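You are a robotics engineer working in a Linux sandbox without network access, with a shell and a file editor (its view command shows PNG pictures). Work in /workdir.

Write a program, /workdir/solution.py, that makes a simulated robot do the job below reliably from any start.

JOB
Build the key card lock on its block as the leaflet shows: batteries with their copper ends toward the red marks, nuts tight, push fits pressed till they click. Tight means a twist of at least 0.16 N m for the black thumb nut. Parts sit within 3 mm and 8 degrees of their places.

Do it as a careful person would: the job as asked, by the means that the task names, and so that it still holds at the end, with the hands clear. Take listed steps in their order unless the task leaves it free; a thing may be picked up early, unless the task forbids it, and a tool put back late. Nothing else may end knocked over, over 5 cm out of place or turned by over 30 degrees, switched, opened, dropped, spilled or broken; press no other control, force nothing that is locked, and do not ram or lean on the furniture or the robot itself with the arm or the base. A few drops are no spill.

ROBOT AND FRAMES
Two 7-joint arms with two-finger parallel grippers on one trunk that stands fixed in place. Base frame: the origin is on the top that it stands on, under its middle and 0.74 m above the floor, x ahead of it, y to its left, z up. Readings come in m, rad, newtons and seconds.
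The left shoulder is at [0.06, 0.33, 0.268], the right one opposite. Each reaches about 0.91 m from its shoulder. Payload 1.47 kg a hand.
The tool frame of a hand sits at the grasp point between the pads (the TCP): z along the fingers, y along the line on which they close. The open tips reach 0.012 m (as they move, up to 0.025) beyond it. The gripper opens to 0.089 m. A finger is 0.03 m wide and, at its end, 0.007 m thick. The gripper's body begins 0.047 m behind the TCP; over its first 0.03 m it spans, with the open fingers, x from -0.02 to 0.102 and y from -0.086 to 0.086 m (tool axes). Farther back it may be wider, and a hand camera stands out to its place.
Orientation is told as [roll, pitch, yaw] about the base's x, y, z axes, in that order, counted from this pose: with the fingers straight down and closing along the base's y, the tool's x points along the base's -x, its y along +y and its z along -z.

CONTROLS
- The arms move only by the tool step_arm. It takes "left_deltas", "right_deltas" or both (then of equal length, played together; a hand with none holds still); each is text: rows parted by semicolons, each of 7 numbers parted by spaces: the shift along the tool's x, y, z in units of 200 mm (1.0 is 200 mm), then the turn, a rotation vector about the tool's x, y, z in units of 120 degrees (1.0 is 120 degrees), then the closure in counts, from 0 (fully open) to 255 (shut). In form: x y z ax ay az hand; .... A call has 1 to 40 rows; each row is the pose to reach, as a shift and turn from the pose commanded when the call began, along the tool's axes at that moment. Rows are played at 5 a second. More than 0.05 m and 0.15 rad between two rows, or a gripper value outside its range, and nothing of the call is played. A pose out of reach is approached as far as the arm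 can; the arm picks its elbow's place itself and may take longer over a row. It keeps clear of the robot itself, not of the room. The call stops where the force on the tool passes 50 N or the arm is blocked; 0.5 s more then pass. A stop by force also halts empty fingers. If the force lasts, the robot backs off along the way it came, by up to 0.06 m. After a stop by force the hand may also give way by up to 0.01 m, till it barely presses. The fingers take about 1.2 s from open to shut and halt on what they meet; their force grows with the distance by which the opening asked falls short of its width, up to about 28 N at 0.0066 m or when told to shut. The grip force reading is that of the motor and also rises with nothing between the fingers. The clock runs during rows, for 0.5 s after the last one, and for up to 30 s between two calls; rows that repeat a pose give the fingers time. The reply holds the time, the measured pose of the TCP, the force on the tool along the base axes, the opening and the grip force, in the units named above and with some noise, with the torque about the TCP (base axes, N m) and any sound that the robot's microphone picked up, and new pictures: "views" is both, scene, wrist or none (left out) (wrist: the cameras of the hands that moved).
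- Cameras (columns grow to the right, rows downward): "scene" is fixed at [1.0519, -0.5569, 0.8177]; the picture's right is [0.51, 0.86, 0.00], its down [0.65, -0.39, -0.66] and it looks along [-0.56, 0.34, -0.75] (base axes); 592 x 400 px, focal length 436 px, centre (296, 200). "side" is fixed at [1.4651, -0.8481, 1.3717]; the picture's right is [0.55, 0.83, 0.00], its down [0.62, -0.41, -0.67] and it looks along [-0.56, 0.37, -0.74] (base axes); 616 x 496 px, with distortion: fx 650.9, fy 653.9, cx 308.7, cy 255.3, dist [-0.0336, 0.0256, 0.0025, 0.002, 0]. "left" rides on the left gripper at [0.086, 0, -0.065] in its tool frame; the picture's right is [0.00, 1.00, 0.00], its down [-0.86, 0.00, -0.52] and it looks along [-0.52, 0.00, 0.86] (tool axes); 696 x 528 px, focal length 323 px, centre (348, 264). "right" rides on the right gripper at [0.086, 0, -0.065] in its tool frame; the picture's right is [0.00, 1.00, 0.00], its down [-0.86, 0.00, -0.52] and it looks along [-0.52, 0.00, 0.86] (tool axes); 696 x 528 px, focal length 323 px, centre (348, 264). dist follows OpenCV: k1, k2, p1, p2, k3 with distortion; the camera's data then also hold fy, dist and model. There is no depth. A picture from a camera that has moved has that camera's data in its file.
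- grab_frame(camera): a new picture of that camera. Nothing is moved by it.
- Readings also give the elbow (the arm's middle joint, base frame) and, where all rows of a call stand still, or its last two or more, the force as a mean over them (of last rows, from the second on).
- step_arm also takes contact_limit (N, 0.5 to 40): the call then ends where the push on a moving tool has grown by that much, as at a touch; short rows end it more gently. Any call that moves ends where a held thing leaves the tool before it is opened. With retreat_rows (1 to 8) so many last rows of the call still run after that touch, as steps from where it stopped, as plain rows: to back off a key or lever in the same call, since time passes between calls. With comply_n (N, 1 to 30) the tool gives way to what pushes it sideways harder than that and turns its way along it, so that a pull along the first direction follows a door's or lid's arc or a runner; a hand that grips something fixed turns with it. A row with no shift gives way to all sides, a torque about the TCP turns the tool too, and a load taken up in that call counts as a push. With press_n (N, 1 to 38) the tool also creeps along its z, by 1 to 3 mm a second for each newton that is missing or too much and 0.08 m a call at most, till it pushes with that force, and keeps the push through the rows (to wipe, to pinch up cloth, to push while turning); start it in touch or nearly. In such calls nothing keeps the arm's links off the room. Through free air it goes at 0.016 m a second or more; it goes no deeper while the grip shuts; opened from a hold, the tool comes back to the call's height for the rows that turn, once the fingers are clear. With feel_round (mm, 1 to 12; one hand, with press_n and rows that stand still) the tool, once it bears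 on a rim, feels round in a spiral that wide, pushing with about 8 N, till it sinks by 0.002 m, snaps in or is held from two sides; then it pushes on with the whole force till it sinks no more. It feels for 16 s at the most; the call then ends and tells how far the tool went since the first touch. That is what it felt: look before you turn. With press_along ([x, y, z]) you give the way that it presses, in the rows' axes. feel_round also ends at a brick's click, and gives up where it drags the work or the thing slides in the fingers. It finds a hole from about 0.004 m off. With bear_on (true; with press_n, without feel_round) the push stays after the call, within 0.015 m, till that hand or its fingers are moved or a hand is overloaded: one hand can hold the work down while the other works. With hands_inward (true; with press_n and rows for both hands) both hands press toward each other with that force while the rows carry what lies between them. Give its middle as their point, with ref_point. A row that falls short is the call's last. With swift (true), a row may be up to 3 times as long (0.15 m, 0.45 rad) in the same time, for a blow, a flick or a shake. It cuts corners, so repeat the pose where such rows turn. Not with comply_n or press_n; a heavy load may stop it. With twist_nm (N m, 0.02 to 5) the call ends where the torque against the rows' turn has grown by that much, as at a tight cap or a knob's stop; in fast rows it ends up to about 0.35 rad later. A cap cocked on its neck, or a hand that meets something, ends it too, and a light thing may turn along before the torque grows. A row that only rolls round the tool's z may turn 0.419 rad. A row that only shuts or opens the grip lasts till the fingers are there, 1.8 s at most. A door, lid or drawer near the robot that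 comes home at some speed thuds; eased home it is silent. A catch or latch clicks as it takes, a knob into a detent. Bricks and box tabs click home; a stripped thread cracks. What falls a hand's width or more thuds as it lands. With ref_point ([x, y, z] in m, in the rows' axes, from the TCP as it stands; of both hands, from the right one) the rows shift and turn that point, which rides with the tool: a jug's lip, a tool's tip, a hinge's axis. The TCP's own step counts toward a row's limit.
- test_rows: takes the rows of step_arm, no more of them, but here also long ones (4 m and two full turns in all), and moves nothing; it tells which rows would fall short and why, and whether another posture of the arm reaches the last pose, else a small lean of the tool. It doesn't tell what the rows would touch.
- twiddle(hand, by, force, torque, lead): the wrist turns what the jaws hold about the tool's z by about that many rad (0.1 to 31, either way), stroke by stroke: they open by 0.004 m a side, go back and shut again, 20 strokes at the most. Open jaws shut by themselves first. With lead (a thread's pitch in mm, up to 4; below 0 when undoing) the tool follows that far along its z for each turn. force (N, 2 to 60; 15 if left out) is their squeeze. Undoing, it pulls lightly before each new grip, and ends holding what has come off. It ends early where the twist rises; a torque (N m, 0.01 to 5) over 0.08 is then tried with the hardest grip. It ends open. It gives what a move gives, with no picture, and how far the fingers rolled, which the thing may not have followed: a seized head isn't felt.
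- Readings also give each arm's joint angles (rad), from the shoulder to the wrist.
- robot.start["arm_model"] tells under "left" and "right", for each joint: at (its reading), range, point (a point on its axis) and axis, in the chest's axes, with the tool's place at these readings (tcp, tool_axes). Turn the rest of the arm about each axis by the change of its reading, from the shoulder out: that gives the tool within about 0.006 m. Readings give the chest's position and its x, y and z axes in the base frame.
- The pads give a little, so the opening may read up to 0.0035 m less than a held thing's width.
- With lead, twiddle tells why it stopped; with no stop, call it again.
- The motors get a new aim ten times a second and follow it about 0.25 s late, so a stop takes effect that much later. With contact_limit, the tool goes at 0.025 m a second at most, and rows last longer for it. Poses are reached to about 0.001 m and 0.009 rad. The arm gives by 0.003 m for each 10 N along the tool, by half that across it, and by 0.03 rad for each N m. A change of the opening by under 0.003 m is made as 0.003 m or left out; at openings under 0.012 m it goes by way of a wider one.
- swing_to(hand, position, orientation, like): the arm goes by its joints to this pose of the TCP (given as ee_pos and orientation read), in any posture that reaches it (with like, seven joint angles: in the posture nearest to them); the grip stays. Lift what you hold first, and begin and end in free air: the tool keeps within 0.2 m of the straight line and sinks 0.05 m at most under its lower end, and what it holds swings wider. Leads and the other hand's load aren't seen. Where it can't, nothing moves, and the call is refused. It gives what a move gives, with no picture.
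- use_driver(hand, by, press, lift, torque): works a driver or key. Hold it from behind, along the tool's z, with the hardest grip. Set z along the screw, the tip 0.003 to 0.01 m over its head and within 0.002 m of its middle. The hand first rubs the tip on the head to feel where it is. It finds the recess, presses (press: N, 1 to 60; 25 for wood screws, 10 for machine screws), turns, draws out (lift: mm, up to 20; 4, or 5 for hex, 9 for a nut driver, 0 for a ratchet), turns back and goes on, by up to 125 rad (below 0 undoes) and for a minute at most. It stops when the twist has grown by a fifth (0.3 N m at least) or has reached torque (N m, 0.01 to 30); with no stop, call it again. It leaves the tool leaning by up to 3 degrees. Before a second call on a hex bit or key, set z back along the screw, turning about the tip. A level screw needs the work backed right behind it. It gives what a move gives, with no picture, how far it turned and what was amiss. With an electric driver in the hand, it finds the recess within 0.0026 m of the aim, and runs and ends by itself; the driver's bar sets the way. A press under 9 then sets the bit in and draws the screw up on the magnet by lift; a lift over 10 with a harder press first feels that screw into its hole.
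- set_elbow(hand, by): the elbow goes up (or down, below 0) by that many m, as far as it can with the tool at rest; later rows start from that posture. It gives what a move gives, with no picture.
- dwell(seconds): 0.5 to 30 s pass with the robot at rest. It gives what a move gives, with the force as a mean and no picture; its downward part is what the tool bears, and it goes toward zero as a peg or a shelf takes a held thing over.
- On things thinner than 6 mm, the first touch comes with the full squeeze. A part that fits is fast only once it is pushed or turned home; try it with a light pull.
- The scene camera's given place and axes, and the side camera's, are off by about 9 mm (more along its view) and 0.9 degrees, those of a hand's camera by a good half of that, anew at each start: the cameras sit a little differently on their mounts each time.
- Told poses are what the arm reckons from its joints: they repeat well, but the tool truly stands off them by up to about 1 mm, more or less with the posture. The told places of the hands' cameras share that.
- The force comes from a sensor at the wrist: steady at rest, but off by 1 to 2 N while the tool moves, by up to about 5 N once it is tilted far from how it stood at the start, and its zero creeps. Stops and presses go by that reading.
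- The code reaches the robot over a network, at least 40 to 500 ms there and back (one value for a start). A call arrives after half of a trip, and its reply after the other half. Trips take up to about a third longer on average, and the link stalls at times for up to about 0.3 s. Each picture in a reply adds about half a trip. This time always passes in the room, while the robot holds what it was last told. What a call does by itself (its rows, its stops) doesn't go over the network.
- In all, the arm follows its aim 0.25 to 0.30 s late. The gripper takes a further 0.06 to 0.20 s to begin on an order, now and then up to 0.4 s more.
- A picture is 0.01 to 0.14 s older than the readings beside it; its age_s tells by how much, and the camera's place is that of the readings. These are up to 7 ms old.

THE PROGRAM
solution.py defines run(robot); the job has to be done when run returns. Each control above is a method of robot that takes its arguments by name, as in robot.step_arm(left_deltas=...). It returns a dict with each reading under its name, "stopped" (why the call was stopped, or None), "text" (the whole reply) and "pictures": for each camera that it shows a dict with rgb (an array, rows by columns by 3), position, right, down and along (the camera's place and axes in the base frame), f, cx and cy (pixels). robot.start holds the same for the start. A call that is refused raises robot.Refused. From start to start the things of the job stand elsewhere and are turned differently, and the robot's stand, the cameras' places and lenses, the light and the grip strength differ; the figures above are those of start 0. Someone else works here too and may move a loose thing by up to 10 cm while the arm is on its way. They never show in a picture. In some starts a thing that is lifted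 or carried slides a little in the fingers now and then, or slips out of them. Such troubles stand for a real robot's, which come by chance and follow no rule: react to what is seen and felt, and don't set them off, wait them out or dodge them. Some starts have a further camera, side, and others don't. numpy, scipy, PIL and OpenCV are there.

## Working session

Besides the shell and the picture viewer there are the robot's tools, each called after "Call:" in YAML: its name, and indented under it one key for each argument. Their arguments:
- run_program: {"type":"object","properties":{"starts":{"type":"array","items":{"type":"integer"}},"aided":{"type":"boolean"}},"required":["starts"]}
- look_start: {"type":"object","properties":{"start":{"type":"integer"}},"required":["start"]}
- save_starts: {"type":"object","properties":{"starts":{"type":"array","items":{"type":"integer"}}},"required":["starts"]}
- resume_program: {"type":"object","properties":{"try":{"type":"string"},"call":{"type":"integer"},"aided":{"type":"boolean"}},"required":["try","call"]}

Start 0 reads:
time_s: 0.0
left_ee_pos: [0.3873, 0.0563, 0.3364]
left_orientation: [0.0, -0.002, -0.002]
left_force: [0.0, 0.0, 0.0]
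left_moment: [0.0, 0.0, 0.0]
left_gripper_width: 0.0888
left_grip_force: 0.0
left_joint angles: [0.607, -0.178, 0.08, 1.922, 0.014, 1.398, -2.459]
left_elbow: [0.057, 0.3269, 0.566]
right_ee_pos: [0.4752, -0.3814, 0.3009]
right_orientation: [0.002, -0.002, 0.0]
right_force: [0.0, 0.0, 0.0]
right_moment: [0.0, 0.0, 0.0]
right_gripper_width: 0.0888
right_grip_force: 0.0
right_joint angles: [1.393, -0.749, -1.115, 2.004, -0.658, 1.534, -2.702]
right_elbow: [0.074, -0.518, 0.4979]
chest position: [0.0001, -0.0, 0.268]
chest axes: [[1.0, 0.0003, 0.0], [-0.0003, 1.0, 0.0], [0.0, 0.0, 1.0]]
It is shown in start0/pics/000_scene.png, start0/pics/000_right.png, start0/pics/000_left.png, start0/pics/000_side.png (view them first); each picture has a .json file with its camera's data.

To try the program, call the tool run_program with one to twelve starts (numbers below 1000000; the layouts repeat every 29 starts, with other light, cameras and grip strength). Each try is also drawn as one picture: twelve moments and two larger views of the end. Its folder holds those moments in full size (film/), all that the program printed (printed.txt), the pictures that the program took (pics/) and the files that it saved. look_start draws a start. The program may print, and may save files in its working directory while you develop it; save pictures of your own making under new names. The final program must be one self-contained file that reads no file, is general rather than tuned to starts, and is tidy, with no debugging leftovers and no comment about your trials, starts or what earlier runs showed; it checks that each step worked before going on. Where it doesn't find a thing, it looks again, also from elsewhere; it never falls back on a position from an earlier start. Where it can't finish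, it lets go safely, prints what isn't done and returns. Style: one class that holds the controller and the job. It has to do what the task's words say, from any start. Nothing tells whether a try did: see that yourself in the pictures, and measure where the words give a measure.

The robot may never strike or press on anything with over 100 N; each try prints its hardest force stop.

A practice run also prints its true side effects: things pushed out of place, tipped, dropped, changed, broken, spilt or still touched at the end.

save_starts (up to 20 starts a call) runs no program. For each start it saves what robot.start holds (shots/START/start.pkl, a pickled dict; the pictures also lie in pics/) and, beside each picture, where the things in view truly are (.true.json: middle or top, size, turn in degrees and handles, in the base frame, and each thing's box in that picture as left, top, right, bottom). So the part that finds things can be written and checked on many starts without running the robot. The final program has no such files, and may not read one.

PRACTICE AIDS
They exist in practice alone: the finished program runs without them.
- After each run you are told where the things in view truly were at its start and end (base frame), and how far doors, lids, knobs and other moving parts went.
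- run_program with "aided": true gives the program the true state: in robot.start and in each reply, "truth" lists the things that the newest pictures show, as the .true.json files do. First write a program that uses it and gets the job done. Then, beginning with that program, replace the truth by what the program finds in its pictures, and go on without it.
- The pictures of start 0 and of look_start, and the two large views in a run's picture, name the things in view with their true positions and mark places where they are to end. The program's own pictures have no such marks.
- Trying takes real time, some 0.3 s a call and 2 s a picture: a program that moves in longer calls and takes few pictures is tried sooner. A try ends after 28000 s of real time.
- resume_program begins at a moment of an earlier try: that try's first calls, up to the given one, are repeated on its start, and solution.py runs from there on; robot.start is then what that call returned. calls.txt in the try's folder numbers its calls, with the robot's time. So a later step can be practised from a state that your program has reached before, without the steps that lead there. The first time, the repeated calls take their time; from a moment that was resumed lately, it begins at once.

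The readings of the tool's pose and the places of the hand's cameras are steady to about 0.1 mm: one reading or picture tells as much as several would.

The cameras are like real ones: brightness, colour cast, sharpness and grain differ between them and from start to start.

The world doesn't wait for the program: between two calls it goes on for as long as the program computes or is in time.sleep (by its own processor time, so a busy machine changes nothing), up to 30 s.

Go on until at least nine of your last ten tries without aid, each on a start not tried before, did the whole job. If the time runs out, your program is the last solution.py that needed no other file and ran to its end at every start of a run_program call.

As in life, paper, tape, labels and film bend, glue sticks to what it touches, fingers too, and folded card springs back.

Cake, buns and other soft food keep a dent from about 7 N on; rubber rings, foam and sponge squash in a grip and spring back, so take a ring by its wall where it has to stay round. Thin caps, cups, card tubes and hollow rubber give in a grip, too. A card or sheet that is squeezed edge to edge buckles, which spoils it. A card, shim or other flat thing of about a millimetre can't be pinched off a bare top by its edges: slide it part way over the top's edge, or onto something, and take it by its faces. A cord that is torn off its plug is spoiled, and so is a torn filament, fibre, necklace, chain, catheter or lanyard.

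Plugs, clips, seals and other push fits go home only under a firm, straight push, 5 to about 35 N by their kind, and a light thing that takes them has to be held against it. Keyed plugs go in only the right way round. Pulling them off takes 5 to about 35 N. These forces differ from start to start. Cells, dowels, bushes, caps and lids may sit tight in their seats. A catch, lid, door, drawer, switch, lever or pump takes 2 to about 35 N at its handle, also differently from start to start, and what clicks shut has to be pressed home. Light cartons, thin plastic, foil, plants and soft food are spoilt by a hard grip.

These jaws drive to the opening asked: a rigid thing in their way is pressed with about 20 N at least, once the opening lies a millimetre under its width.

```bash
cd /workdir; ls -laR . | head -60; cat start0/pics/*.json | head -150; nproc; free -g
```

```text
.:
total 16
drwxr-xr-x  4 agent agent 4096 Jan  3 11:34 .
drwxr-xr-x 22 root  root  4096 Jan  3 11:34 ..
drwxr-xr-x  2 agent agent 4096 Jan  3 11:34 pics
drwxr-xr-x  3 agent agent 4096 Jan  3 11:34 start0

./pics:
total 8
drwxr-xr-x 2 agent agent 4096 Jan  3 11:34 .
drwxr-xr-x 4 agent agent 4096 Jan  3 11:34 ..

./start0:
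total 12
drwxr-xr-x 3 agent agent 4096 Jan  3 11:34 .
drwxr-xr-x 4 agent agent 4096 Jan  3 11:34 ..
drwxr-xr-x 2 agent agent 4096 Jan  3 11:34 pics

./start0/pics:
total 2108
drwxr-xr-x 2 agent agent   4096 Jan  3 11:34 .
drwxr-xr-x 3 agent agent   4096 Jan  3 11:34 ..
-rw-r--r-- 1 agent agent    195 Jan  1  1970 000_left.json
-rw-r--r-- 1 agent agent 602528 Jan  1  1970 000_left.png
-rw-r--r-- 1 agent agent    195 Jan  1  1970 000_right.json
-rw-r--r-- 1 agent agent 584512 Jan  1  1970 000_right.png
-rw-r--r-- 1 agent agent    196 Jan  1  1970 000_scene.json
-rw-r--r-- 1 agent agent 417078 Jan  1  1970 000_scene.png
-rw-r--r-- 1 agent agent    274 Jan  1  1970 000_side.json
-rw-r--r-- 1 agent agent 523602 Jan  1  1970 000_side.png
{"position": [0.3015, 0.0558, 0.402], "right": [0.0017, 1.0, 0.0002], "down": [0.8549, -0.0015, 0.5189], "along": [0.5189, -0.0007, -0.8549], "f": 323.3, "cx": 348.0, "cy": 264.0, "age_s": 0.015}{"position": [0.3885, -0.3817, 0.3642], "right": [0.0002, 1.0, 0.001], "down": [0.8553, -0.0007, 0.5181], "along": [0.5181, 0.0008, -0.8553], "f": 323.3, "cx": 348.0, "cy": 264.0, "age_s": 0.027}{"position": [1.0519, -0.5569, 0.8177], "right": [0.5107, 0.8597, 0.0], "down": [0.6481, -0.385, -0.6571], "along": [-0.565, 0.3356, -0.7538], "f": 436.0, "cx": 296.0, "cy": 200.0, "age_s": 0.097}{"position": [1.4651, -0.8481, 1.3717], "right": [0.5527, 0.8334, 0.0], "down": [0.6156, -0.4083, -0.674], "along": [-0.5617, 0.3725, -0.7387], "f": 650.9, "cx": 308.7, "cy": 255.3, "fy": 653.9, "dist": [-0.0336, 0.0256, 0.0025, 0.002, 0], "model": "radial", "age_s": 0.061}2
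               total        used        free      shared  buff/cache   available
Mem:               3           0           3           0           0           3
Swap:              0           0           0
```

View /workdir/start0/pics/000_scene.png

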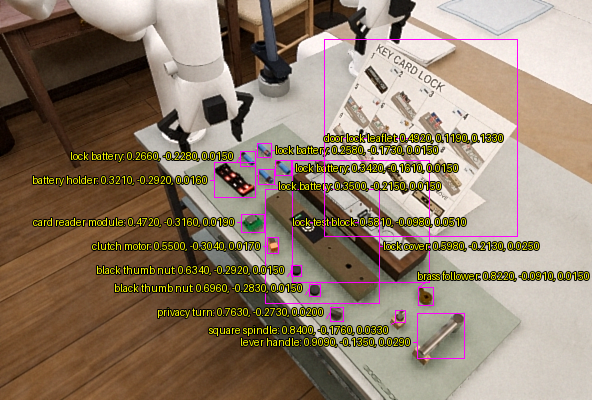

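View /workdir/start0/pics/000_right.png

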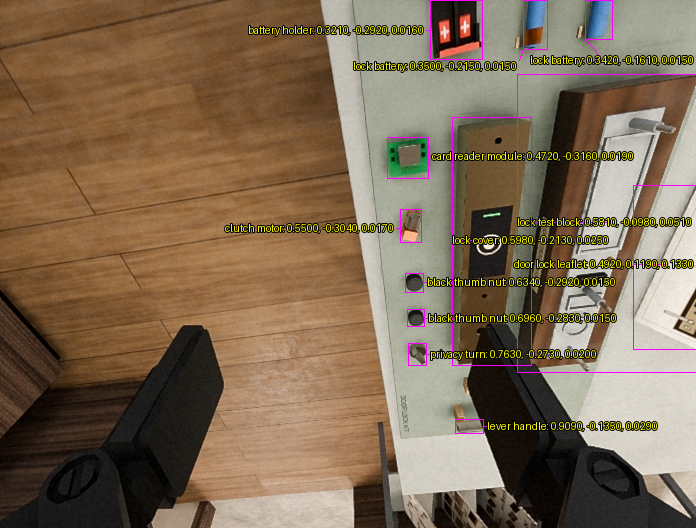

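View /workdir/start0/pics/000_left.png

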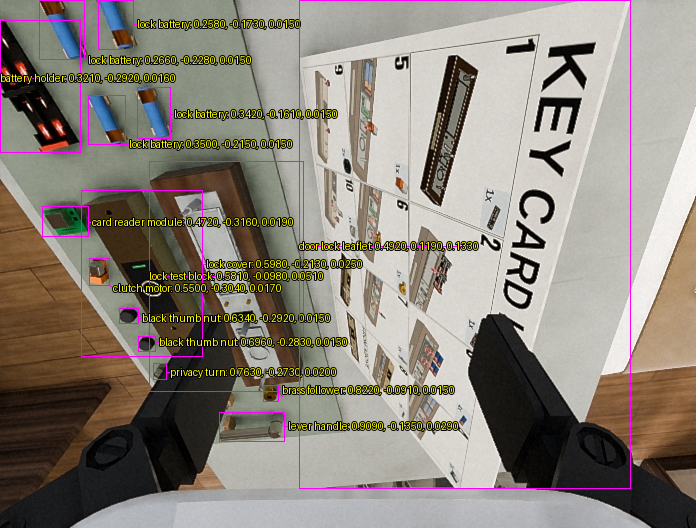

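View /workdir/start0/pics/000_side.png

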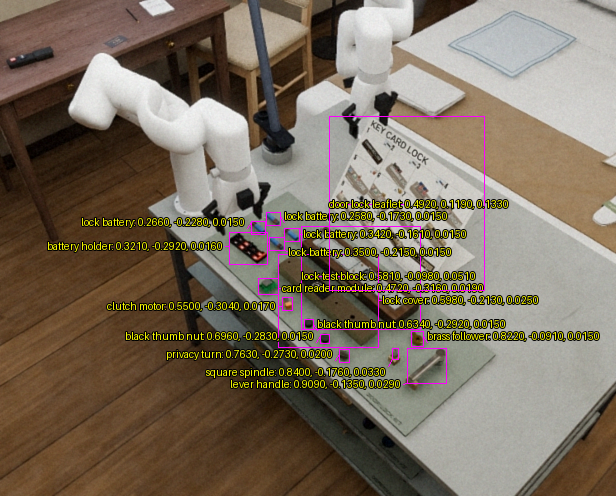

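Call:
save_starts:
  starts: [0,1,2,3,4,5,6,7,8,9,10,11,12,13,14,15,16,17,18,19]

```text
shots/0: start.pkl, pics/000_scene.true.json, pics/000_right.true.json, pics/000_left.true.json, pics/000_side.true.json
shots/1: start.pkl, pics/000_scene.true.json, pics/000_right.true.json, pics/000_left.true.json, pics/000_side.true.json
shots/2: start.pkl, pics/000_scene.true.json, pics/000_right.true.json, pics/000_left.true.json, pics/000_side.true.json
shots/3: start.pkl, pics/000_scene.true.json, pics/000_right.true.json, pics/000_left.true.json, pics/000_side.true.json
shots/4: start.pkl, pics/000_scene.true.json, pics/000_right.true.json, pics/000_left.true.json, pics/000_side.true.json
shots/5: start.pkl, pics/000_scene.true.json, pics/000_right.true.json, pics/000_left.true.json, pics/000_side.true.json
shots/6: start.pkl, pics/000_scene.true.json, pics/000_right.true.json, pics/000_left.true.json, pics/000_side.true.json
shots/7: start.pkl, pics/000_scene.true.json, pics/000_right.true.json, pics/000_left.true.json, pics/000_side.true.json
shots/8: start.pkl, pics/000_scene.true.json, pics/000_right.true.json, pics/000_left.true.json, pics/000_side.true.json
shots/9: start.pkl, pics/000_scene.true.json, pics/000_right.true.json, pics/000_left.true.json, pics/000_side.true.json
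shots/10: start.pkl, pics/000_scene.true.json, pics/000_right.true.json, pics/000_left.true.json, pics/000_side.true.json
shots/11: start.pkl, pics/000_scene.true.json, pics/000_right.true.json, pics/000_left.true.json, pics/000_side.true.json
shots/12: start.pkl, pics/000_scene.true.json, pics/000_right.true.json, pics/000_left.true.json, pics/000_side.true.json
shots/13: start.pkl, pics/000_scene.true.json, pics/000_right.true.json, pics/000_left.true.json, pics/000_side.true.json
shots/14: start.pkl, pics/000_scene.true.json, pics/000_right.true.json, pics/000_left.true.json, pics/000_side.true.json
start 15: the simulator could not run this start; take another
shots/16: start.pkl, pics/000_scene.true.json, pics/000_right.true.json, pics/000_left.true.json, pics/000_side.true.json
shots/17: start.pkl, pics/000_scene.true.json, pics/000_right.true.json, pics/000_left.true.json, pics/000_side.true.json
shots/18: start.pkl, pics/000_scene.true.json, pics/000_right.true.json, pics/000_left.true.json, pics/000_side.true.json
shots/19: start.pkl, pics/000_scene.true.json, pics/000_right.true.json, pics/000_left.true.json, pics/000_side.true.json
```

Call:
save_starts:
  starts: [20,21,22,23,24,25,26,27,28]

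```text
shots/20: start.pkl, pics/000_scene.true.json, pics/000_right.true.json, pics/000_left.true.json, pics/000_side.true.json
shots/21: start.pkl, pics/000_scene.true.json, pics/000_right.true.json, pics/000_left.true.json, pics/000_side.true.json
shots/22: start.pkl, pics/000_scene.true.json, pics/000_right.true.json, pics/000_left.true.json, pics/000_side.true.json
shots/23: start.pkl, pics/000_scene.true.json, pics/000_right.true.json, pics/000_left.true.json, pics/000_side.true.json
shots/24: start.pkl, pics/000_scene.true.json, pics/000_right.true.json, pics/000_left.true.json, pics/000_side.true.json
shots/25: start.pkl, pics/000_scene.true.json, pics/000_right.true.json, pics/000_left.true.json, pics/000_side.true.json
shots/26: start.pkl, pics/000_scene.true.json, pics/000_right.true.json, pics/000_left.true.json, pics/000_side.true.json
shots/27: start.pkl, pics/000_scene.true.json, pics/000_right.true.json, pics/000_left.true.json, pics/000_side.true.json
shots/28: start.pkl, pics/000_scene.true.json, pics/000_right.true.json, pics/000_left.true.json, pics/000_side.true.json
```

```bash
cd /workdir; ls -R shots/0; cat shots/0/pics/000_scene.true.json; echo; python -c "
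import pickle
d=pickle.load(open('shots/0/start.pkl','rb'))
for k,v in d.items():
    if k=='pictures':
        for c,p in v.items(): print(c,{a:(b.shape if a=='rgb' else b) for a,b in p.items()})
    else: print(k,repr(v))
"; python --version; pip list 2>/dev/null
```

```text
shots/0:
pics
start.pkl

shots/0/pics:
000_left.json
000_left.png
000_left.true.json
000_right.json
000_right.png
000_right.true.json
000_scene.json
000_scene.png
000_scene.true.json
000_side.json
000_side.png
000_side.true.json
{"time_s": 0.0, "things": [{"name": "lock test block", "centre": [0.581, -0.098, 0.051], "size": [0.36, 0.096, 0.085], "yaw": 8.0, "tilt": 0, "foot_top_z": [0.008, 0.093], "box": [292, 160, 429, 282]}, {"name": "brass follower", "centre": [0.822, -0.091, 0.015], "size": [0.037, 0.026, 0.013], "yaw": -12.0, "tilt": 0, "foot_top_z": [0.008, 0.021], "box": [418, 287, 433, 305]}, {"name": "square spindle", "centre": [0.84, -0.176, 0.033], "size": [0.017, 0.017, 0.051], "yaw": 8.0, "tilt": 0, "foot_top_z": [0.008, 0.059], "box": [395, 310, 405, 322]}, {"name": "lock cover", "centre": [0.598, -0.213, 0.025], "size": [0.324, 0.058, 0.034], "yaw": 8.0, "tilt": 0, "foot_top_z": [0.008, 0.042], "box": [265, 189, 379, 303]}, {"name": "battery holder", "centre": [0.321, -0.292, 0.016], "size": [0.118, 0.039, 0.016], "yaw": 12.0, "tilt": 0, "foot_top_z": [0.008, 0.024], "box": [214, 162, 255, 197]}, {"name": "lock battery", "centre": [0.258, -0.173, 0.015], "size": [0.05, 0.014, 0.014], "yaw": 8.0, "tilt": 15, "foot_top_z": [0.006, 0.024], "box": [257, 143, 271, 157]}, {"name": "lock battery", "centre": [0.342, -0.161, 0.015], "size": [0.05, 0.014, 0.014], "yaw": -172.0, "tilt": 15, "foot_top_z": [0.006, 0.024], "box": [275, 160, 291, 175]}, {"name": "lock battery", "centre": [0.266, -0.228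, 0.015], "size": [0.05, 0.014, 0.014], "yaw": -172.0, "tilt": 15, "foot_top_z": [0.006, 0.024], "box": [240, 151, 255, 166]}, {"name": "lock battery", "centre": [0.35, -0.215, 0.015], "size": [0.05, 0.014, 0.014], "yaw": 8.0, "tilt": 15, "foot_top_z": [0.006, 0.024], "box": [258, 169, 274, 184]}, {"name": "card reader module", "centre": [0.472, -0.316, 0.019], "size": [0.036, 0.042, 0.019], "yaw": 8.0, "tilt": 0, "foot_top_z": [0.01, 0.029], "box": [241, 214, 264, 232]}, {"name": "clutch motor", "centre": [0.55, -0.304, 0.017], "size": [0.016, 0.032, 0.018], "yaw": 78.0, "tilt": 0, "foot_top_z": [0.008, 0.026], "box": [267, 237, 278, 253]}, {"name": "black thumb nut", "centre": [0.634, -0.292, 0.015], "size": [0.022, 0.022, 0.014], "yaw": 8.0, "tilt": 0, "foot_top_z": [0.008, 0.022], "box": [291, 265, 301, 276]}, {"name": "black thumb nut", "centre": [0.696, -0.283, 0.015], "size": [0.022, 0.022, 0.014], "yaw": 8.0, "tilt": 0, "foot_top_z": [0.008, 0.022], "box": [309, 284, 320, 296]}, {"name": "lever handle", "centre": [0.909, -0.135, 0.029], "size": [0.024, 0.122, 0.042], "yaw": 8.0, "tilt": 0, "foot_top_z": [0.008, 0.05], "box": [417, 313, 464, 358]}, {"name": "privacy turn", "centre": [0.763, -0.273, 0.02], "size": [0.026, 0.025, 0.023], "yaw": 38.0, "tilt": 0, "foot_top_z": [0.008, 0.031], "box": [330, 307, 343, 321]}, {"name": "door lock leaflet", "centre": [0.492, 0.119, 0.133], "size": [0.42, 0.193, 0.265], "yaw": 5.0, "tilt": 0, "foot_top_z": [0.0, 0.265], "box": [324, 39, 517, 236]}]}
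stopped None
text 'time_s: 0.0\nleft_ee_pos: [0.3873, 0.0563, 0.3364]\nleft_orientation: [0.0, -0.002, -0.002]\nleft_force: [0.0, 0.0, 0.0]\nleft_moment: [0.0, 0.0, 0.0]\nleft_gripper_width: 0.0888\nleft_grip_force: 0.0\nleft_joint angles: [0.607, -0.178, 0.08, 1.922, 0.014, 1.398, -2.459]\nleft_elbow: [0.057, 0.3269, 0.566]\nright_ee_pos: [0.4752, -0.3814, 0.3009]\nright_orientation: [0.002, -0.002, 0.0]\nright_force: [0.0, 0.0, 0.0]\nright_moment: [0.0, 0.0, 0.0]\nright_gripper_width: 0.0888\nright_grip_force: 0.0\nright_joint angles: [1.393, -0.749, -1.115, 2.004, -0.658, 1.534, -2.702]\nright_elbow: [0.074, -0.518, 0.4979]\nchest position: [0.0001, -0.0, 0.268]\nchest axes: [[1.0, 0.0003, 0.0], [-0.0003, 1.0, 0.0], [0.0, 0.0, 1.0]]'
time_s 0.0
left_ee_pos [0.3873, 0.0563, 0.3364]
left_orientation [0.0, -0.002, -0.002]
left_force [0.0, 0.0, 0.0]
left_moment [0.0, 0.0, 0.0]
left_gripper_width 0.0888
left_grip_force 0.0
left_joint angles [0.607, -0.178, 0.08, 1.922, 0.014, 1.398, -2.459]
left_elbow [0.057, 0.3269, 0.566]
right_ee_pos [0.4752, -0.3814, 0.3009]
right_orientation [0.002, -0.002, 0.0]
right_force [0.0, 0.0, 0.0]
right_moment [0.0, 0.0, 0.0]
right_gripper_width 0.0888
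right_grip_force 0.0
right_joint angles [1.393, -0.749, -1.115, 2.004, -0.658, 1.534, -2.702]
right_elbow [0.074, -0.518, 0.4979]
chest position [0.0001, -0.0, 0.268]
chest axes [[1.0, 0.0003, 0.0], [-0.0003, 1.0, 0.0], [0.0, 0.0, 1.0]]
scene {'position': array([ 1.0519, -0.5569,  0.8177]), 'right': array([0.5107, 0.8597, 0.    ]), 'down': array([ 0.6481, -0.385 , -0.6571]), 'along': array([-0.565 ,  0.3356, -0.7538]), 'f': 436.0, 'cx': 296.0, 'cy': 200.0, 'age_s': 0.097, 'rgb': (400, 592, 3)}
right {'position': array([ 0.3885, -0.3817,  0.3642]), 'right': array([2.e-04, 1.e+00, 1.e-03]), 'down': array([ 8.553e-01, -7.000e-04,  5.181e-01]), 'along': array([ 5.181e-01,  8.000e-04, -8.553e-01]), 'f': 323.3, 'cx': 348.0, 'cy': 264.0, 'age_s': 0.027, 'rgb': (528, 696, 3)}
left {'position': array([0.3015, 0.0558, 0.402 ]), 'right': array([1.7e-03, 1.0e+00, 2.0e-04]), 'down': array([ 0.8549, -0.0015,  0.5189]), 'along': array([ 5.189e-01, -7.000e-04, -8.549e-01]), 'f': 323.3, 'cx': 348.0, 'cy': 264.0, 'age_s': 0.015, 'rgb': (528, 696, 3)}
side {'position': array([ 1.4651, -0.8481,  1.3717]), 'right': array([0.5527, 0.8334, 0.    ]), 'down': array([ 0.6156, -0.4083, -0.674 ]), 'along': array([-0.5617,  0.3725, -0.7387]), 'f': 650.9, 'cx': 308.7, 'cy': 255.3, 'fy': 653.9, 'dist': array([-0.0336,  0.0256,  0.0025,  0.002 ,  0.    ]), 'model': 'radial', 'age_s': 0.061, 'rgb': (496, 616, 3)}
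arm_model {'left': {'at': [0.60772, -0.17872, 0.08081, 1.92126, 0.01326, 1.39714, -2.45847], 'range': [[-3.05433, 3.05433], [-2.02458, 2.05949], [-3.05433, 3.05433], [-0.05236, 3.15905], [-3.05433, 3.05433], [-1.65806, 3.10669], [-3.05433, 3.05433]], 'point': [[0.06, 0.33, 0.0], [0.06, 0.33, 0.0], [0.0172, 0.3597, 0.2884], [0.0571, 0.3269, 0.2977], [0.328, 0.1042, 0.3153], [0.328, 0.1042, 0.3153], [0.3871, 0.0561, 0.2184]], 'axis': [[0.0, 0.0, -1.0], [0.571, 0.8209, 0.0], [0.1459, -0.1015, -0.9841], [0.6344, 0.7729, 0.0143], [-0.7631, 0.6231, 0.1715], [0.6327, 0.7744, 0.0013], [-0.0018, -0.0002, 1.0]], 'slides': [False, False, False, False, False, False, False], 'tcp': [0.3873, 0.0561, 0.0686], 'tool_axes': [[-1.0, 0.0018, -0.0018], [0.0018, 1.0, 0.0002], [0.0018, 0.0002, -1.0]]}, 'right': {'at': [1.39277, -0.74857, -1.11457, 2.00399, -0.65729, 1.53397, -2.70194], 'range': [[-3.05433, 3.05433], [-2.02458, 2.05949], [-3.05433, 3.05433], [-0.05236, 3.15905], [-3.05433, 3.05433], [-1.65806, 3.10669], [-3.05433, 3.05433]], 'point': [[0.06, -0.33, 0.0], [0.06, -0.33, 0.0], [0.0247, -0.5263, 0.2147], [0.0741, -0.5179, 0.2304], [0.406, -0.4142, 0.2796], [0.406, -0.4142, 0.2796], [0.4749, -0.3818, 0.1827]], 'axis': [[0.0, 0.0, 1.0], [-0.9842, 0.177, 0.0], [-0.1205, -0.6698, 0.7327], [-0.3171, 0.7254, 0.611], [0.9044, 0.4252, -0.0354], [-0.4255, 0.905, 0.0005], [0.0011, 0.001, -1.0]], 'slides': [False, False, False, False, False, False, False], 'tcp': [0.475, -0.3817, 0.0329], 'tool_axes': [[-1.0, 0.0001, -0.0011], [0.0001, 1.0, 0.001], [0.0011, 0.001, -1.0]]}}
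Python 3.13.15
```

```bash
cd /workdir; python -c "
import numpy, scipy, cv2, PIL
print(numpy.__version__, scipy.__version__, cv2.__version__, PIL.__version__)
import importlib
for m in ['matplotlib','torch','sklearn','skimage','mujoco','numba']:
    try: importlib.import_module(m); print(m,'ok')
    except Exception as e: print(m,'no')
"; which gcc cc g++
python - <<'E'
import json,glob,pickle,os
for s in range(29):
    if not os.path.exists(f'shots/{s}'): continue
    d=pickle.load(open(f'shots/{s}/start.pkl','rb'))
    th={}
    for c in ['scene','side','left','right']:
        f=f'shots/{s}/pics/000_{c}.true.json'
        if os.path.exists(f):
            for t in json.load(open(f))['things']:
                th[(t['name'],tuple(t['centre']))]=t
    print('==',s,list(d['pictures']),d['left_ee_pos'],d['right_ee_pos'],d['chest position'],len(th))
    if s<6:
      for k,t in th.items(): print('   ',t['name'],t['centre'],t['size'],t['yaw'],t['tilt'],t['foot_top_z'])
    else:
      for k,t in th.items():
        if t['name'] in('lock test block','door lock leaflet'): print('   ',t['name'],t['centre'],t['size'],t['yaw'],t['tilt'],t['foot_top_z'])
E
```

```text
2.3.5 1.16.1 4.12.0 12.3.0
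matplotlib no
torch no
sklearn no
skimage no
mujoco ok
numba no
== 0 ['scene', 'right', 'left', 'side'] [0.3873, 0.0563, 0.3364] [0.4752, -0.3814, 0.3009] [0.0001, -0.0, 0.268] 16
    lock test block [0.581, -0.098, 0.051] [0.36, 0.096, 0.085] 8.0 0 [0.008, 0.093]
    brass follower [0.822, -0.091, 0.015] [0.037, 0.026, 0.013] -12.0 0 [0.008, 0.021]
    square spindle [0.84, -0.176, 0.033] [0.017, 0.017, 0.051] 8.0 0 [0.008, 0.059]
    lock cover [0.598, -0.213, 0.025] [0.324, 0.058, 0.034] 8.0 0 [0.008, 0.042]
    battery holder [0.321, -0.292, 0.016] [0.118, 0.039, 0.016] 12.0 0 [0.008, 0.024]
    lock battery [0.258, -0.173, 0.015] [0.05, 0.014, 0.014] 8.0 15 [0.006, 0.024]
    lock battery [0.342, -0.161, 0.015] [0.05, 0.014, 0.014] -172.0 15 [0.006, 0.024]
    lock battery [0.266, -0.228, 0.015] [0.05, 0.014, 0.014] -172.0 15 [0.006, 0.024]
    lock battery [0.35, -0.215, 0.015] [0.05, 0.014, 0.014] 8.0 15 [0.006, 0.024]
    card reader module [0.472, -0.316, 0.019] [0.036, 0.042, 0.019] 8.0 0 [0.01, 0.029]
    clutch motor [0.55, -0.304, 0.017] [0.016, 0.032, 0.018] 78.0 0 [0.008, 0.026]
    black thumb nut [0.634, -0.292, 0.015] [0.022, 0.022, 0.014] 8.0 0 [0.008, 0.022]
    black thumb nut [0.696, -0.283, 0.015] [0.022, 0.022, 0.014] 8.0 0 [0.008, 0.022]
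    lever handle [0.909, -0.135, 0.029] [0.024, 0.122, 0.042] 8.0 0 [0.008, 0.05]
    privacy turn [0.763, -0.273, 0.02] [0.026, 0.025, 0.023] 38.0 0 [0.008, 0.031]
    door lock leaflet [0.492, 0.119, 0.133] [0.42, 0.193, 0.265] 5.0 0 [0.0, 0.265]
== 1 ['scene', 'right', 'left', 'side'] [0.4624, 0.0099, 0.3561] [0.3492, -0.3036, 0.3333] [0.0001, -0.0, 0.268] 16
    lock test block [0.526, -0.096, 0.051] [0.36, 0.096, 0.085] 9.0 0 [0.008, 0.093]
    brass follower [0.767, -0.085, 0.015] [0.037, 0.026, 0.013] -11.0 0 [0.008, 0.021]
    square spindle [0.786, -0.17, 0.033] [0.017, 0.017, 0.051] 9.0 0 [0.008, 0.059]
    lock cover [0.545, -0.211, 0.025] [0.324, 0.058, 0.034] 9.0 0 [0.008, 0.042]
    battery holder [0.27, -0.295, 0.016] [0.118, 0.039, 0.016] 13.0 0 [0.008, 0.024]
    lock battery [0.205, -0.178, 0.015] [0.05, 0.014, 0.014] 9.0 15 [0.006, 0.024]
    lock battery [0.288, -0.164, 0.015] [0.05, 0.014, 0.014] -171.0 15 [0.006, 0.024]
    lock battery [0.213, -0.232, 0.015] [0.05, 0.014, 0.014] -171.0 15 [0.006, 0.024]
    lock battery [0.297, -0.218, 0.015] [0.05, 0.014, 0.014] 9.0 15 [0.006, 0.024]
    card reader module [0.421, -0.316, 0.019] [0.036, 0.042, 0.019] 9.0 0 [0.01, 0.029]
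    clutch motor [0.499, -0.303, 0.017] [0.016, 0.032, 0.018] 79.0 0 [0.008, 0.026]
    black thumb nut [0.583, -0.289, 0.015] [0.022, 0.022, 0.014] 9.0 0 [0.008, 0.022]
    black thumb nut [0.644, -0.279, 0.015] [0.022, 0.022, 0.014] 9.0 0 [0.008, 0.022]
    lever handle [0.855, -0.127, 0.029] [0.024, 0.122, 0.042] 9.0 0 [0.008, 0.05]
    privacy turn [0.711, -0.268, 0.02] [0.026, 0.025, 0.023] 39.0 0 [0.008, 0.031]
    door lock leaflet [0.503, 0.139, 0.133] [0.42, 0.193, 0.265] 6.0 0 [0.0, 0.265]
== 2 ['scene', 'right', 'left', 'side'] [0.4552, -0.0834, 0.2622] [0.3683, -0.5243, 0.3201] [0.0, -0.0001, 0.2681] 16
    lock test block [0.574, -0.222, 0.051] [0.36, 0.096, 0.085] -4.0 0 [0.008, 0.093]
    brass follower [0.811, -0.268, 0.015] [0.037, 0.026, 0.013] -24.0 0 [0.008, 0.021]
    square spindle [0.81, -0.355, 0.033] [0.017, 0.017, 0.051] -4.0 0 [0.008, 0.059]
    lock cover [0.565, -0.339, 0.025] [0.324, 0.058, 0.034] -4.0 0 [0.008, 0.042]
    battery holder [0.278, -0.355, 0.016] [0.118, 0.039, 0.016] 0.0 0 [0.008, 0.024]
    lock battery [0.243, -0.225, 0.015] [0.05, 0.014, 0.014] -4.0 15 [0.006, 0.024]
    lock battery [0.328, -0.232, 0.015] [0.05, 0.014, 0.014] 176.0 15 [0.006, 0.024]
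    lock battery [0.239, -0.28, 0.015] [0.05, 0.014, 0.014] 176.0 15 [0.006, 0.024]
    lock battery [0.324, -0.287, 0.015] [0.05, 0.014, 0.014] -4.0 15 [0.006, 0.024]
    card reader module [0.421, -0.411, 0.019] [0.036, 0.042, 0.019] -4.0 0 [0.01, 0.029]
    clutch motor [0.499, -0.417, 0.017] [0.016, 0.032, 0.018] 66.0 0 [0.008, 0.026]
    black thumb nut [0.584, -0.423, 0.015] [0.022, 0.022, 0.014] -4.0 0 [0.008, 0.022]
    black thumb nut [0.646, -0.428, 0.015] [0.022, 0.022, 0.014] -4.0 0 [0.008, 0.022]
    lever handle [0.887, -0.329, 0.029] [0.024, 0.122, 0.042] -4.0 0 [0.008, 0.05]
    privacy turn [0.714, -0.433, 0.02] [0.026, 0.025, 0.023] 26.0 0 [0.008, 0.031]
    door lock leaflet [0.664, 0.001, 0.133] [0.42, 0.193, 0.265] -9.0 0 [0.0, 0.265]
== 3 ['scene', 'right', 'left', 'side'] [0.3906, -0.0294, 0.3272] [0.391, -0.4119, 0.3205] [-0.0, -0.0001, 0.2679] 16
    lock test block [0.555, -0.109, 0.051] [0.36, 0.096, 0.085] 10.0 0 [0.008, 0.093]
    brass follower [0.796, -0.097, 0.015] [0.037, 0.026, 0.013] -10.0 0 [0.008, 0.021]
    square spindle [0.816, -0.182, 0.033] [0.017, 0.017, 0.051] 10.0 0 [0.008, 0.059]
    lock cover [0.574, -0.224, 0.025] [0.324, 0.058, 0.034] 10.0 0 [0.008, 0.042]
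    battery holder [0.3, -0.309, 0.016] [0.118, 0.039, 0.016] 14.0 0 [0.008, 0.024]
    lock battery [0.234, -0.191, 0.015] [0.05, 0.014, 0.014] 10.0 15 [0.006, 0.024]
    lock battery [0.318, -0.177, 0.015] [0.05, 0.014, 0.014] -170.0 15 [0.006, 0.024]
    lock battery [0.243, -0.245, 0.015] [0.05, 0.014, 0.014] -170.0 15 [0.006, 0.024]
    lock battery [0.327, -0.231, 0.015] [0.05, 0.014, 0.014] 10.0 15 [0.006, 0.024]
    card reader module [0.451, -0.329, 0.019] [0.036, 0.042, 0.019] 10.0 0 [0.01, 0.029]
    clutch motor [0.529, -0.316, 0.017] [0.016, 0.032, 0.018] 80.0 0 [0.008, 0.026]
    black thumb nut [0.613, -0.302, 0.015] [0.022, 0.022, 0.014] 10.0 0 [0.008, 0.022]
    black thumb nut [0.674, -0.291, 0.015] [0.022, 0.022, 0.014] 10.0 0 [0.008, 0.022]
    lever handle [0.884, -0.139, 0.029] [0.024, 0.122, 0.042] 10.0 0 [0.008, 0.05]
    privacy turn [0.741, -0.28, 0.02] [0.026, 0.025, 0.023] 40.0 0 [0.008, 0.031]
    door lock leaflet [0.501, 0.142, 0.133] [0.42, 0.193, 0.265] 0.0 0 [0.0, 0.265]
== 4 ['scene', 'right', 'left', 'side'] [0.5398, 0.0317, 0.2626] [0.3843, -0.3744, 0.3286] [0.0001, 0.0001, 0.2678] 16
    lock test block [0.559, -0.105, 0.051] [0.36, 0.096, 0.085] 7.0 0 [0.008, 0.093]
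    brass follower [0.8, -0.106, 0.015] [0.037, 0.026, 0.013] -13.0 0 [0.008, 0.021]
    square spindle [0.815, -0.191, 0.033] [0.017, 0.017, 0.051] 7.0 0 [0.008, 0.059]
    lock cover [0.572, -0.221, 0.025] [0.324, 0.058, 0.034] 7.0 0 [0.008, 0.042]
    battery holder [0.294, -0.292, 0.016] [0.118, 0.039, 0.016] 11.0 0 [0.008, 0.024]
    lock battery [0.234, -0.171, 0.015] [0.05, 0.014, 0.014] 7.0 15 [0.006, 0.024]
    lock battery [0.319, -0.161, 0.015] [0.05, 0.014, 0.014] -173.0 15 [0.006, 0.024]
    lock battery [0.24, -0.226, 0.015] [0.05, 0.014, 0.014] -173.0 15 [0.006, 0.024]
    lock battery [0.325, -0.216, 0.015] [0.05, 0.014, 0.014] 7.0 15 [0.006, 0.024]
    card reader module [0.444, -0.32, 0.019] [0.036, 0.042, 0.019] 7.0 0 [0.01, 0.029]
    clutch motor [0.522, -0.311, 0.017] [0.016, 0.032, 0.018] 77.0 0 [0.008, 0.026]
    black thumb nut [0.607, -0.301, 0.015] [0.022, 0.022, 0.014] 7.0 0 [0.008, 0.022]
    black thumb nut [0.668, -0.294, 0.015] [0.022, 0.022, 0.014] 7.0 0 [0.008, 0.022]
    lever handle [0.886, -0.152, 0.029] [0.024, 0.122, 0.042] 7.0 0 [0.008, 0.05]
    privacy turn [0.736, -0.286, 0.02] [0.026, 0.025, 0.023] 37.0 0 [0.008, 0.031]
    door lock leaflet [0.584, 0.161, 0.133] [0.42, 0.193, 0.265] 0.0 0 [0.0, 0.265]
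== 5 ['scene', 'right', 'left', 'side'] [0.4629, -0.0022, 0.3247] [0.3824, -0.4431, 0.3022] [-0.0, -0.0001, 0.268] 16
    lock test block [0.537, -0.228, 0.051] [0.36, 0.096, 0.085] -5.0 0 [0.008, 0.093]
    brass follower [0.773, -0.275, 0.015] [0.037, 0.026, 0.013] -25.0 0 [0.008, 0.021]
    square spindle [0.772, -0.362, 0.033] [0.017, 0.017, 0.051] -5.0 0 [0.008, 0.059]
    lock cover [0.527, -0.344, 0.025] [0.324, 0.058, 0.034] -5.0 0 [0.008, 0.042]
    battery holder [0.24, -0.359, 0.016] [0.118, 0.039, 0.016] -1.0 0 [0.008, 0.024]
    lock battery [0.205, -0.229, 0.015] [0.05, 0.014, 0.014] -5.0 15 [0.006, 0.024]
    lock battery [0.29, -0.236, 0.015] [0.05, 0.014, 0.014] 175.0 15 [0.006, 0.024]
    lock battery [0.201, -0.284, 0.015] [0.05, 0.014, 0.014] 175.0 15 [0.006, 0.024]
    lock battery [0.286, -0.291, 0.015] [0.05, 0.014, 0.014] -5.0 15 [0.006, 0.024]
    card reader module [0.382, -0.416, 0.019] [0.036, 0.042, 0.019] -5.0 0 [0.01, 0.029]
    clutch motor [0.461, -0.422, 0.017] [0.016, 0.032, 0.018] 65.0 0 [0.008, 0.026]
    black thumb nut [0.545, -0.429, 0.015] [0.022, 0.022, 0.014] -5.0 0 [0.008, 0.022]
    black thumb nut [0.607, -0.434, 0.015] [0.022, 0.022, 0.014] -5.0 0 [0.008, 0.022]
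    lever handle [0.849, -0.337, 0.029] [0.024, 0.122, 0.042] -5.0 0 [0.008, 0.05]
    privacy turn [0.675, -0.439, 0.02] [0.026, 0.025, 0.023] 25.0 0 [0.008, 0.031]
    door lock leaflet [0.591, 0.017, 0.133] [0.42, 0.193, 0.265] -9.0 0 [0.0, 0.265]
== 6 ['scene', 'right', 'left', 'side'] [0.4619, -0.0285, 0.3569] [0.4363, -0.4694, 0.2712] [-0.0001, 0.0, 0.2678] 16
    lock test block [0.535, -0.253, 0.051] [0.36, 0.096, 0.085] -6.0 0 [0.008, 0.093]
== 7 ['scene', 'right', 'left', 'side'] [0.4557, -0.0827, 0.2976] [0.3686, -0.5243, 0.3421] [0.0, -0.0001, 0.268] 16
    lock test block [0.548, -0.289, 0.051] [0.36, 0.096, 0.085] -13.0 0 [0.008, 0.093]
    door lock leaflet [0.439, -0.018, 0.133] [0.42, 0.193, 0.265] -3.0 0 [0.0, 0.265]
== 8 ['scene', 'right', 'left', 'side'] [0.5438, 0.0012, 0.2718] [0.4238, -0.3745, 0.292] [-0.0001, -0.0, 0.2679] 16
    lock test block [0.526, -0.101, 0.051] [0.36, 0.096, 0.085] 8.0 0 [0.008, 0.093]
    door lock leaflet [0.541, 0.132, 0.133] [0.42, 0.193, 0.265] 5.0 0 [0.0, 0.265]
== 9 ['scene', 'right', 'left', 'side'] [0.4009, 0.2317, 0.3333] [0.6652, -0.3298, 0.2167] [0.0, -0.0002, 0.268] 16
    lock test block [0.528, 0.159, 0.051] [0.36, 0.096, 0.085] 81.0 0 [0.008, 0.093]
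    door lock leaflet [0.29, 0.328, 0.133] [0.42, 0.193, 0.265] 88.0 0 [0.0, 0.265]
== 10 ['scene', 'right', 'left', 'side'] [0.3192, -0.0291, 0.3712] [0.4072, -0.4431, 0.3497] [0.0001, -0.0001, 0.268] 16
    lock test block [0.537, -0.238, 0.051] [0.36, 0.096, 0.085] -6.0 0 [0.008, 0.093]
== 11 ['scene', 'right', 'left', 'side'] [0.3894, -0.0408, 0.3365] [0.381, -0.5152, 0.3208] [0.0, 0.0, 0.2681] 16
    lock test block [0.524, -0.173, 0.051] [0.36, 0.096, 0.085] 1.0 0 [0.008, 0.093]
    door lock leaflet [0.603, 0.111, 0.133] [0.42, 0.193, 0.265] 10.0 0 [0.0, 0.265]
== 12 ['scene', 'right', 'left', 'side'] [0.3903, -0.0336, 0.3025] [0.4062, -0.4958, 0.333] [0.0, -0.0, 0.2682] 16
    lock test block [0.546, -0.224, 0.051] [0.36, 0.096, 0.085] -4.0 0 [0.008, 0.093]
    door lock leaflet [0.629, 0.052, 0.133] [0.42, 0.193, 0.265] -11.0 0 [0.0, 0.265]
== 13 ['scene', 'right', 'left', 'side'] [0.3896, -0.0382, 0.293] [0.3595, -0.5311, 0.3346] [-0.0001, 0.0001, 0.268] 16
    lock test block [0.552, -0.199, 0.051] [0.36, 0.096, 0.085] 1.0 0 [0.008, 0.093]
    door lock leaflet [0.608, 0.074, 0.133] [0.42, 0.193, 0.265] 4.0 0 [0.0, 0.265]
== 14 ['scene', 'right', 'left', 'side'] [0.3848, -0.0693, 0.3544] [0.3288, -0.4048, 0.3671] [0.0, 0.0001, 0.2679] 16
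    lock test block [0.535, -0.177, 0.051] [0.36, 0.096, 0.085] 1.0 0 [0.008, 0.093]
    door lock leaflet [0.504, 0.094, 0.133] [0.42, 0.193, 0.265] -10.0 0 [0.0, 0.265]
== 16 ['scene', 'right', 'left', 'side'] [0.463, -0.0019, 0.3161] [0.3569, -0.4064, 0.353] [0.0001, 0.0, 0.2681] 16
    lock test block [0.538, -0.189, 0.051] [0.36, 0.096, 0.085] 1.0 0 [0.008, 0.093]
    door lock leaflet [0.569, 0.078, 0.133] [0.42, 0.193, 0.265] -11.0 0 [0.0, 0.265]
== 17 ['scene', 'right', 'left', 'side'] [0.4627, -0.0165, 0.2747] [0.4582, -0.384, 0.308] [-0.0001, -0.0, 0.2681] 16
    lock test block [0.544, -0.107, 0.051] [0.36, 0.096, 0.085] 4.0 0 [0.008, 0.093]
    door lock leaflet [0.581, 0.142, 0.133] [0.42, 0.193, 0.265] 12.0 0 [0.0, 0.265]
== 18 ['scene', 'right', 'left', 'side'] [0.3183, 0.0368, 0.3711] [0.4439, -0.4459, 0.3649] [0.0, 0.0, 0.2679] 16
    lock test block [0.545, -0.061, 0.051] [0.36, 0.096, 0.085] 13.0 0 [0.008, 0.093]
    door lock leaflet [0.445, 0.181, 0.133] [0.42, 0.193, 0.265] 23.0 0 [0.0, 0.265]
== 19 ['scene', 'right', 'left', 'side'] [0.387, 0.058, 0.289] [0.4339, -0.4189, 0.3195] [0.0001, -0.0, 0.2678] 16
    lock test block [0.56, -0.079, 0.051] [0.36, 0.096, 0.085] 12.0 0 [0.008, 0.093]
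    door lock leaflet [0.513, 0.175, 0.133] [0.42, 0.193, 0.265] 14.0 0 [0.0, 0.265]
== 20 ['scene', 'right', 'left', 'side'] [0.463, -0.0123, 0.3433] [0.2566, -0.2959, 0.2846] [0.0001, -0.0001, 0.2681] 16
    lock test block [0.486, -0.204, 0.051] [0.36, 0.096, 0.085] 96.0 0 [0.008, 0.093]
    door lock leaflet [0.218, -0.26, 0.133] [0.42, 0.193, 0.265] 97.0 0 [0.0, 0.265]
== 21 ['scene', 'right', 'left', 'side'] [0.3905, 0.0295, 0.309] [0.3465, -0.3065, 0.3607] [-0.0002, 0.0001, 0.2679] 16
    lock test block [0.544, -0.118, 0.051] [0.36, 0.096, 0.085] 10.0 0 [0.008, 0.093]
    door lock leaflet [0.646, 0.171, 0.133] [0.42, 0.193, 0.265] 1.0 0 [0.0, 0.265]
== 22 ['scene', 'right', 'left', 'side'] [0.4569, 0.4215, 0.3079] [0.4866, -0.0645, 0.3527] [-0.0002, 0.0, 0.2681] 16
    lock test block [0.474, 0.083, 0.051] [0.36, 0.096, 0.085] 164.0 0 [0.008, 0.093]
    door lock leaflet [0.354, -0.122, 0.133] [0.42, 0.193, 0.265] 166.0 0 [0.0, 0.265]
== 23 ['scene', 'right', 'left', 'side'] [0.4629, -0.0019, 0.2631] [0.3976, -0.3165, 0.2736] [0.0002, -0.0, 0.268] 16
    lock test block [0.57, -0.108, 0.051] [0.36, 0.096, 0.085] 7.0 0 [0.008, 0.093]
    door lock leaflet [0.58, 0.177, 0.133] [0.42, 0.193, 0.265] 21.0 0 [0.0, 0.265]
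== 24 ['scene', 'right', 'left', 'side'] [0.5028, -0.0236, 0.2835] [0.3897, -0.4646, 0.3049] [-0.0001, -0.0, 0.2679] 16
    lock test block [0.576, -0.198, 0.051] [0.36, 0.096, 0.085] 1.0 0 [0.008, 0.093]
    door lock leaflet [0.646, 0.063, 0.133] [0.42, 0.193, 0.265] -15.0 0 [0.0, 0.265]
== 25 ['scene', 'right', 'left', 'side'] [0.5115, 0.0116, 0.3152] [0.2254, -0.6942, 0.339] [-0.0001, 0.0001, 0.268] 16
    lock test block [0.531, -0.11, 0.051] [0.36, 0.096, 0.085] 1.0 0 [0.008, 0.093]
    door lock leaflet [0.503, 0.137, 0.133] [0.42, 0.193, 0.265] 4.0 0 [0.0, 0.265]
== 26 ['scene', 'right', 'left', 'side'] [0.4551, -0.0838, 0.2707] [0.3147, -0.4566, 0.3706] [-0.0001, 0.0001, 0.2678] 16
    lock test block [0.614, -0.24, 0.051] [0.36, 0.096, 0.085] -7.0 0 [0.008, 0.093]
    door lock leaflet [0.666, 0.009, 0.133] [0.42, 0.193, 0.265] -8.0 0 [0.0, 0.265]
== 27 ['scene', 'right', 'left', 'side'] [0.4633, 0.0045, 0.3346] [0.348, -0.4014, 0.361] [0.0001, -0.0, 0.268] 16
    lock test block [0.586, -0.146, 0.051] [0.36, 0.096, 0.085] 5.0 0 [0.008, 0.093]
    door lock leaflet [0.508, 0.119, 0.133] [0.42, 0.193, 0.265] 21.0 0 [0.0, 0.265]
== 28 ['scene', 'right', 'left', 'side'] [0.3179, -0.0409, 0.3707] [0.3434, -0.5054, 0.2837] [0.0001, -0.0001, 0.2679] 16
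    lock test block [0.533, -0.165, 0.051] [0.36, 0.096, 0.085] 0.0 0 [0.008, 0.093]which: no gcc in (/usr/local/sbin:/usr/local/bin:/usr/sbin:/usr/bin:/sbin:/bin)
which: no cc in (/usr/local/sbin:/usr/local/bin:/usr/sbin:/usr/bin:/sbin:/bin)
which: no g++ in (/usr/local/sbin:/usr/local/bin:/usr/sbin:/usr/bin:/sbin:/bin)
```

```bash
cd /workdir; mkdir -p tmp; python - <<'E'
import pickle,os,cv2,numpy as np
ims=[]
for s in range(29):
    if not os.path.exists(f'shots/{s}'): continue
    d=pickle.load(open(f'shots/{s}/start.pkl','rb'))
    im=d['pictures']['scene']['rgb'][:,:,::-1].copy()
    im=cv2.resize(im,(592,400))
    cv2.putText(im,str(s),(5,25),0,0.9,(0,0,255),2)
    ims.append(im)
for k in range(0,len(ims),9):
    g=ims[k:k+9]
    while len(g)<9: g.append(np.zeros_like(ims[0]))
    cv2.imwrite(f'tmp/scene_{k//9}.png',np.vstack([np.hstack(g[i:i+3]) for i in (0,3,6)]))
E
```

```text
(no output)
```

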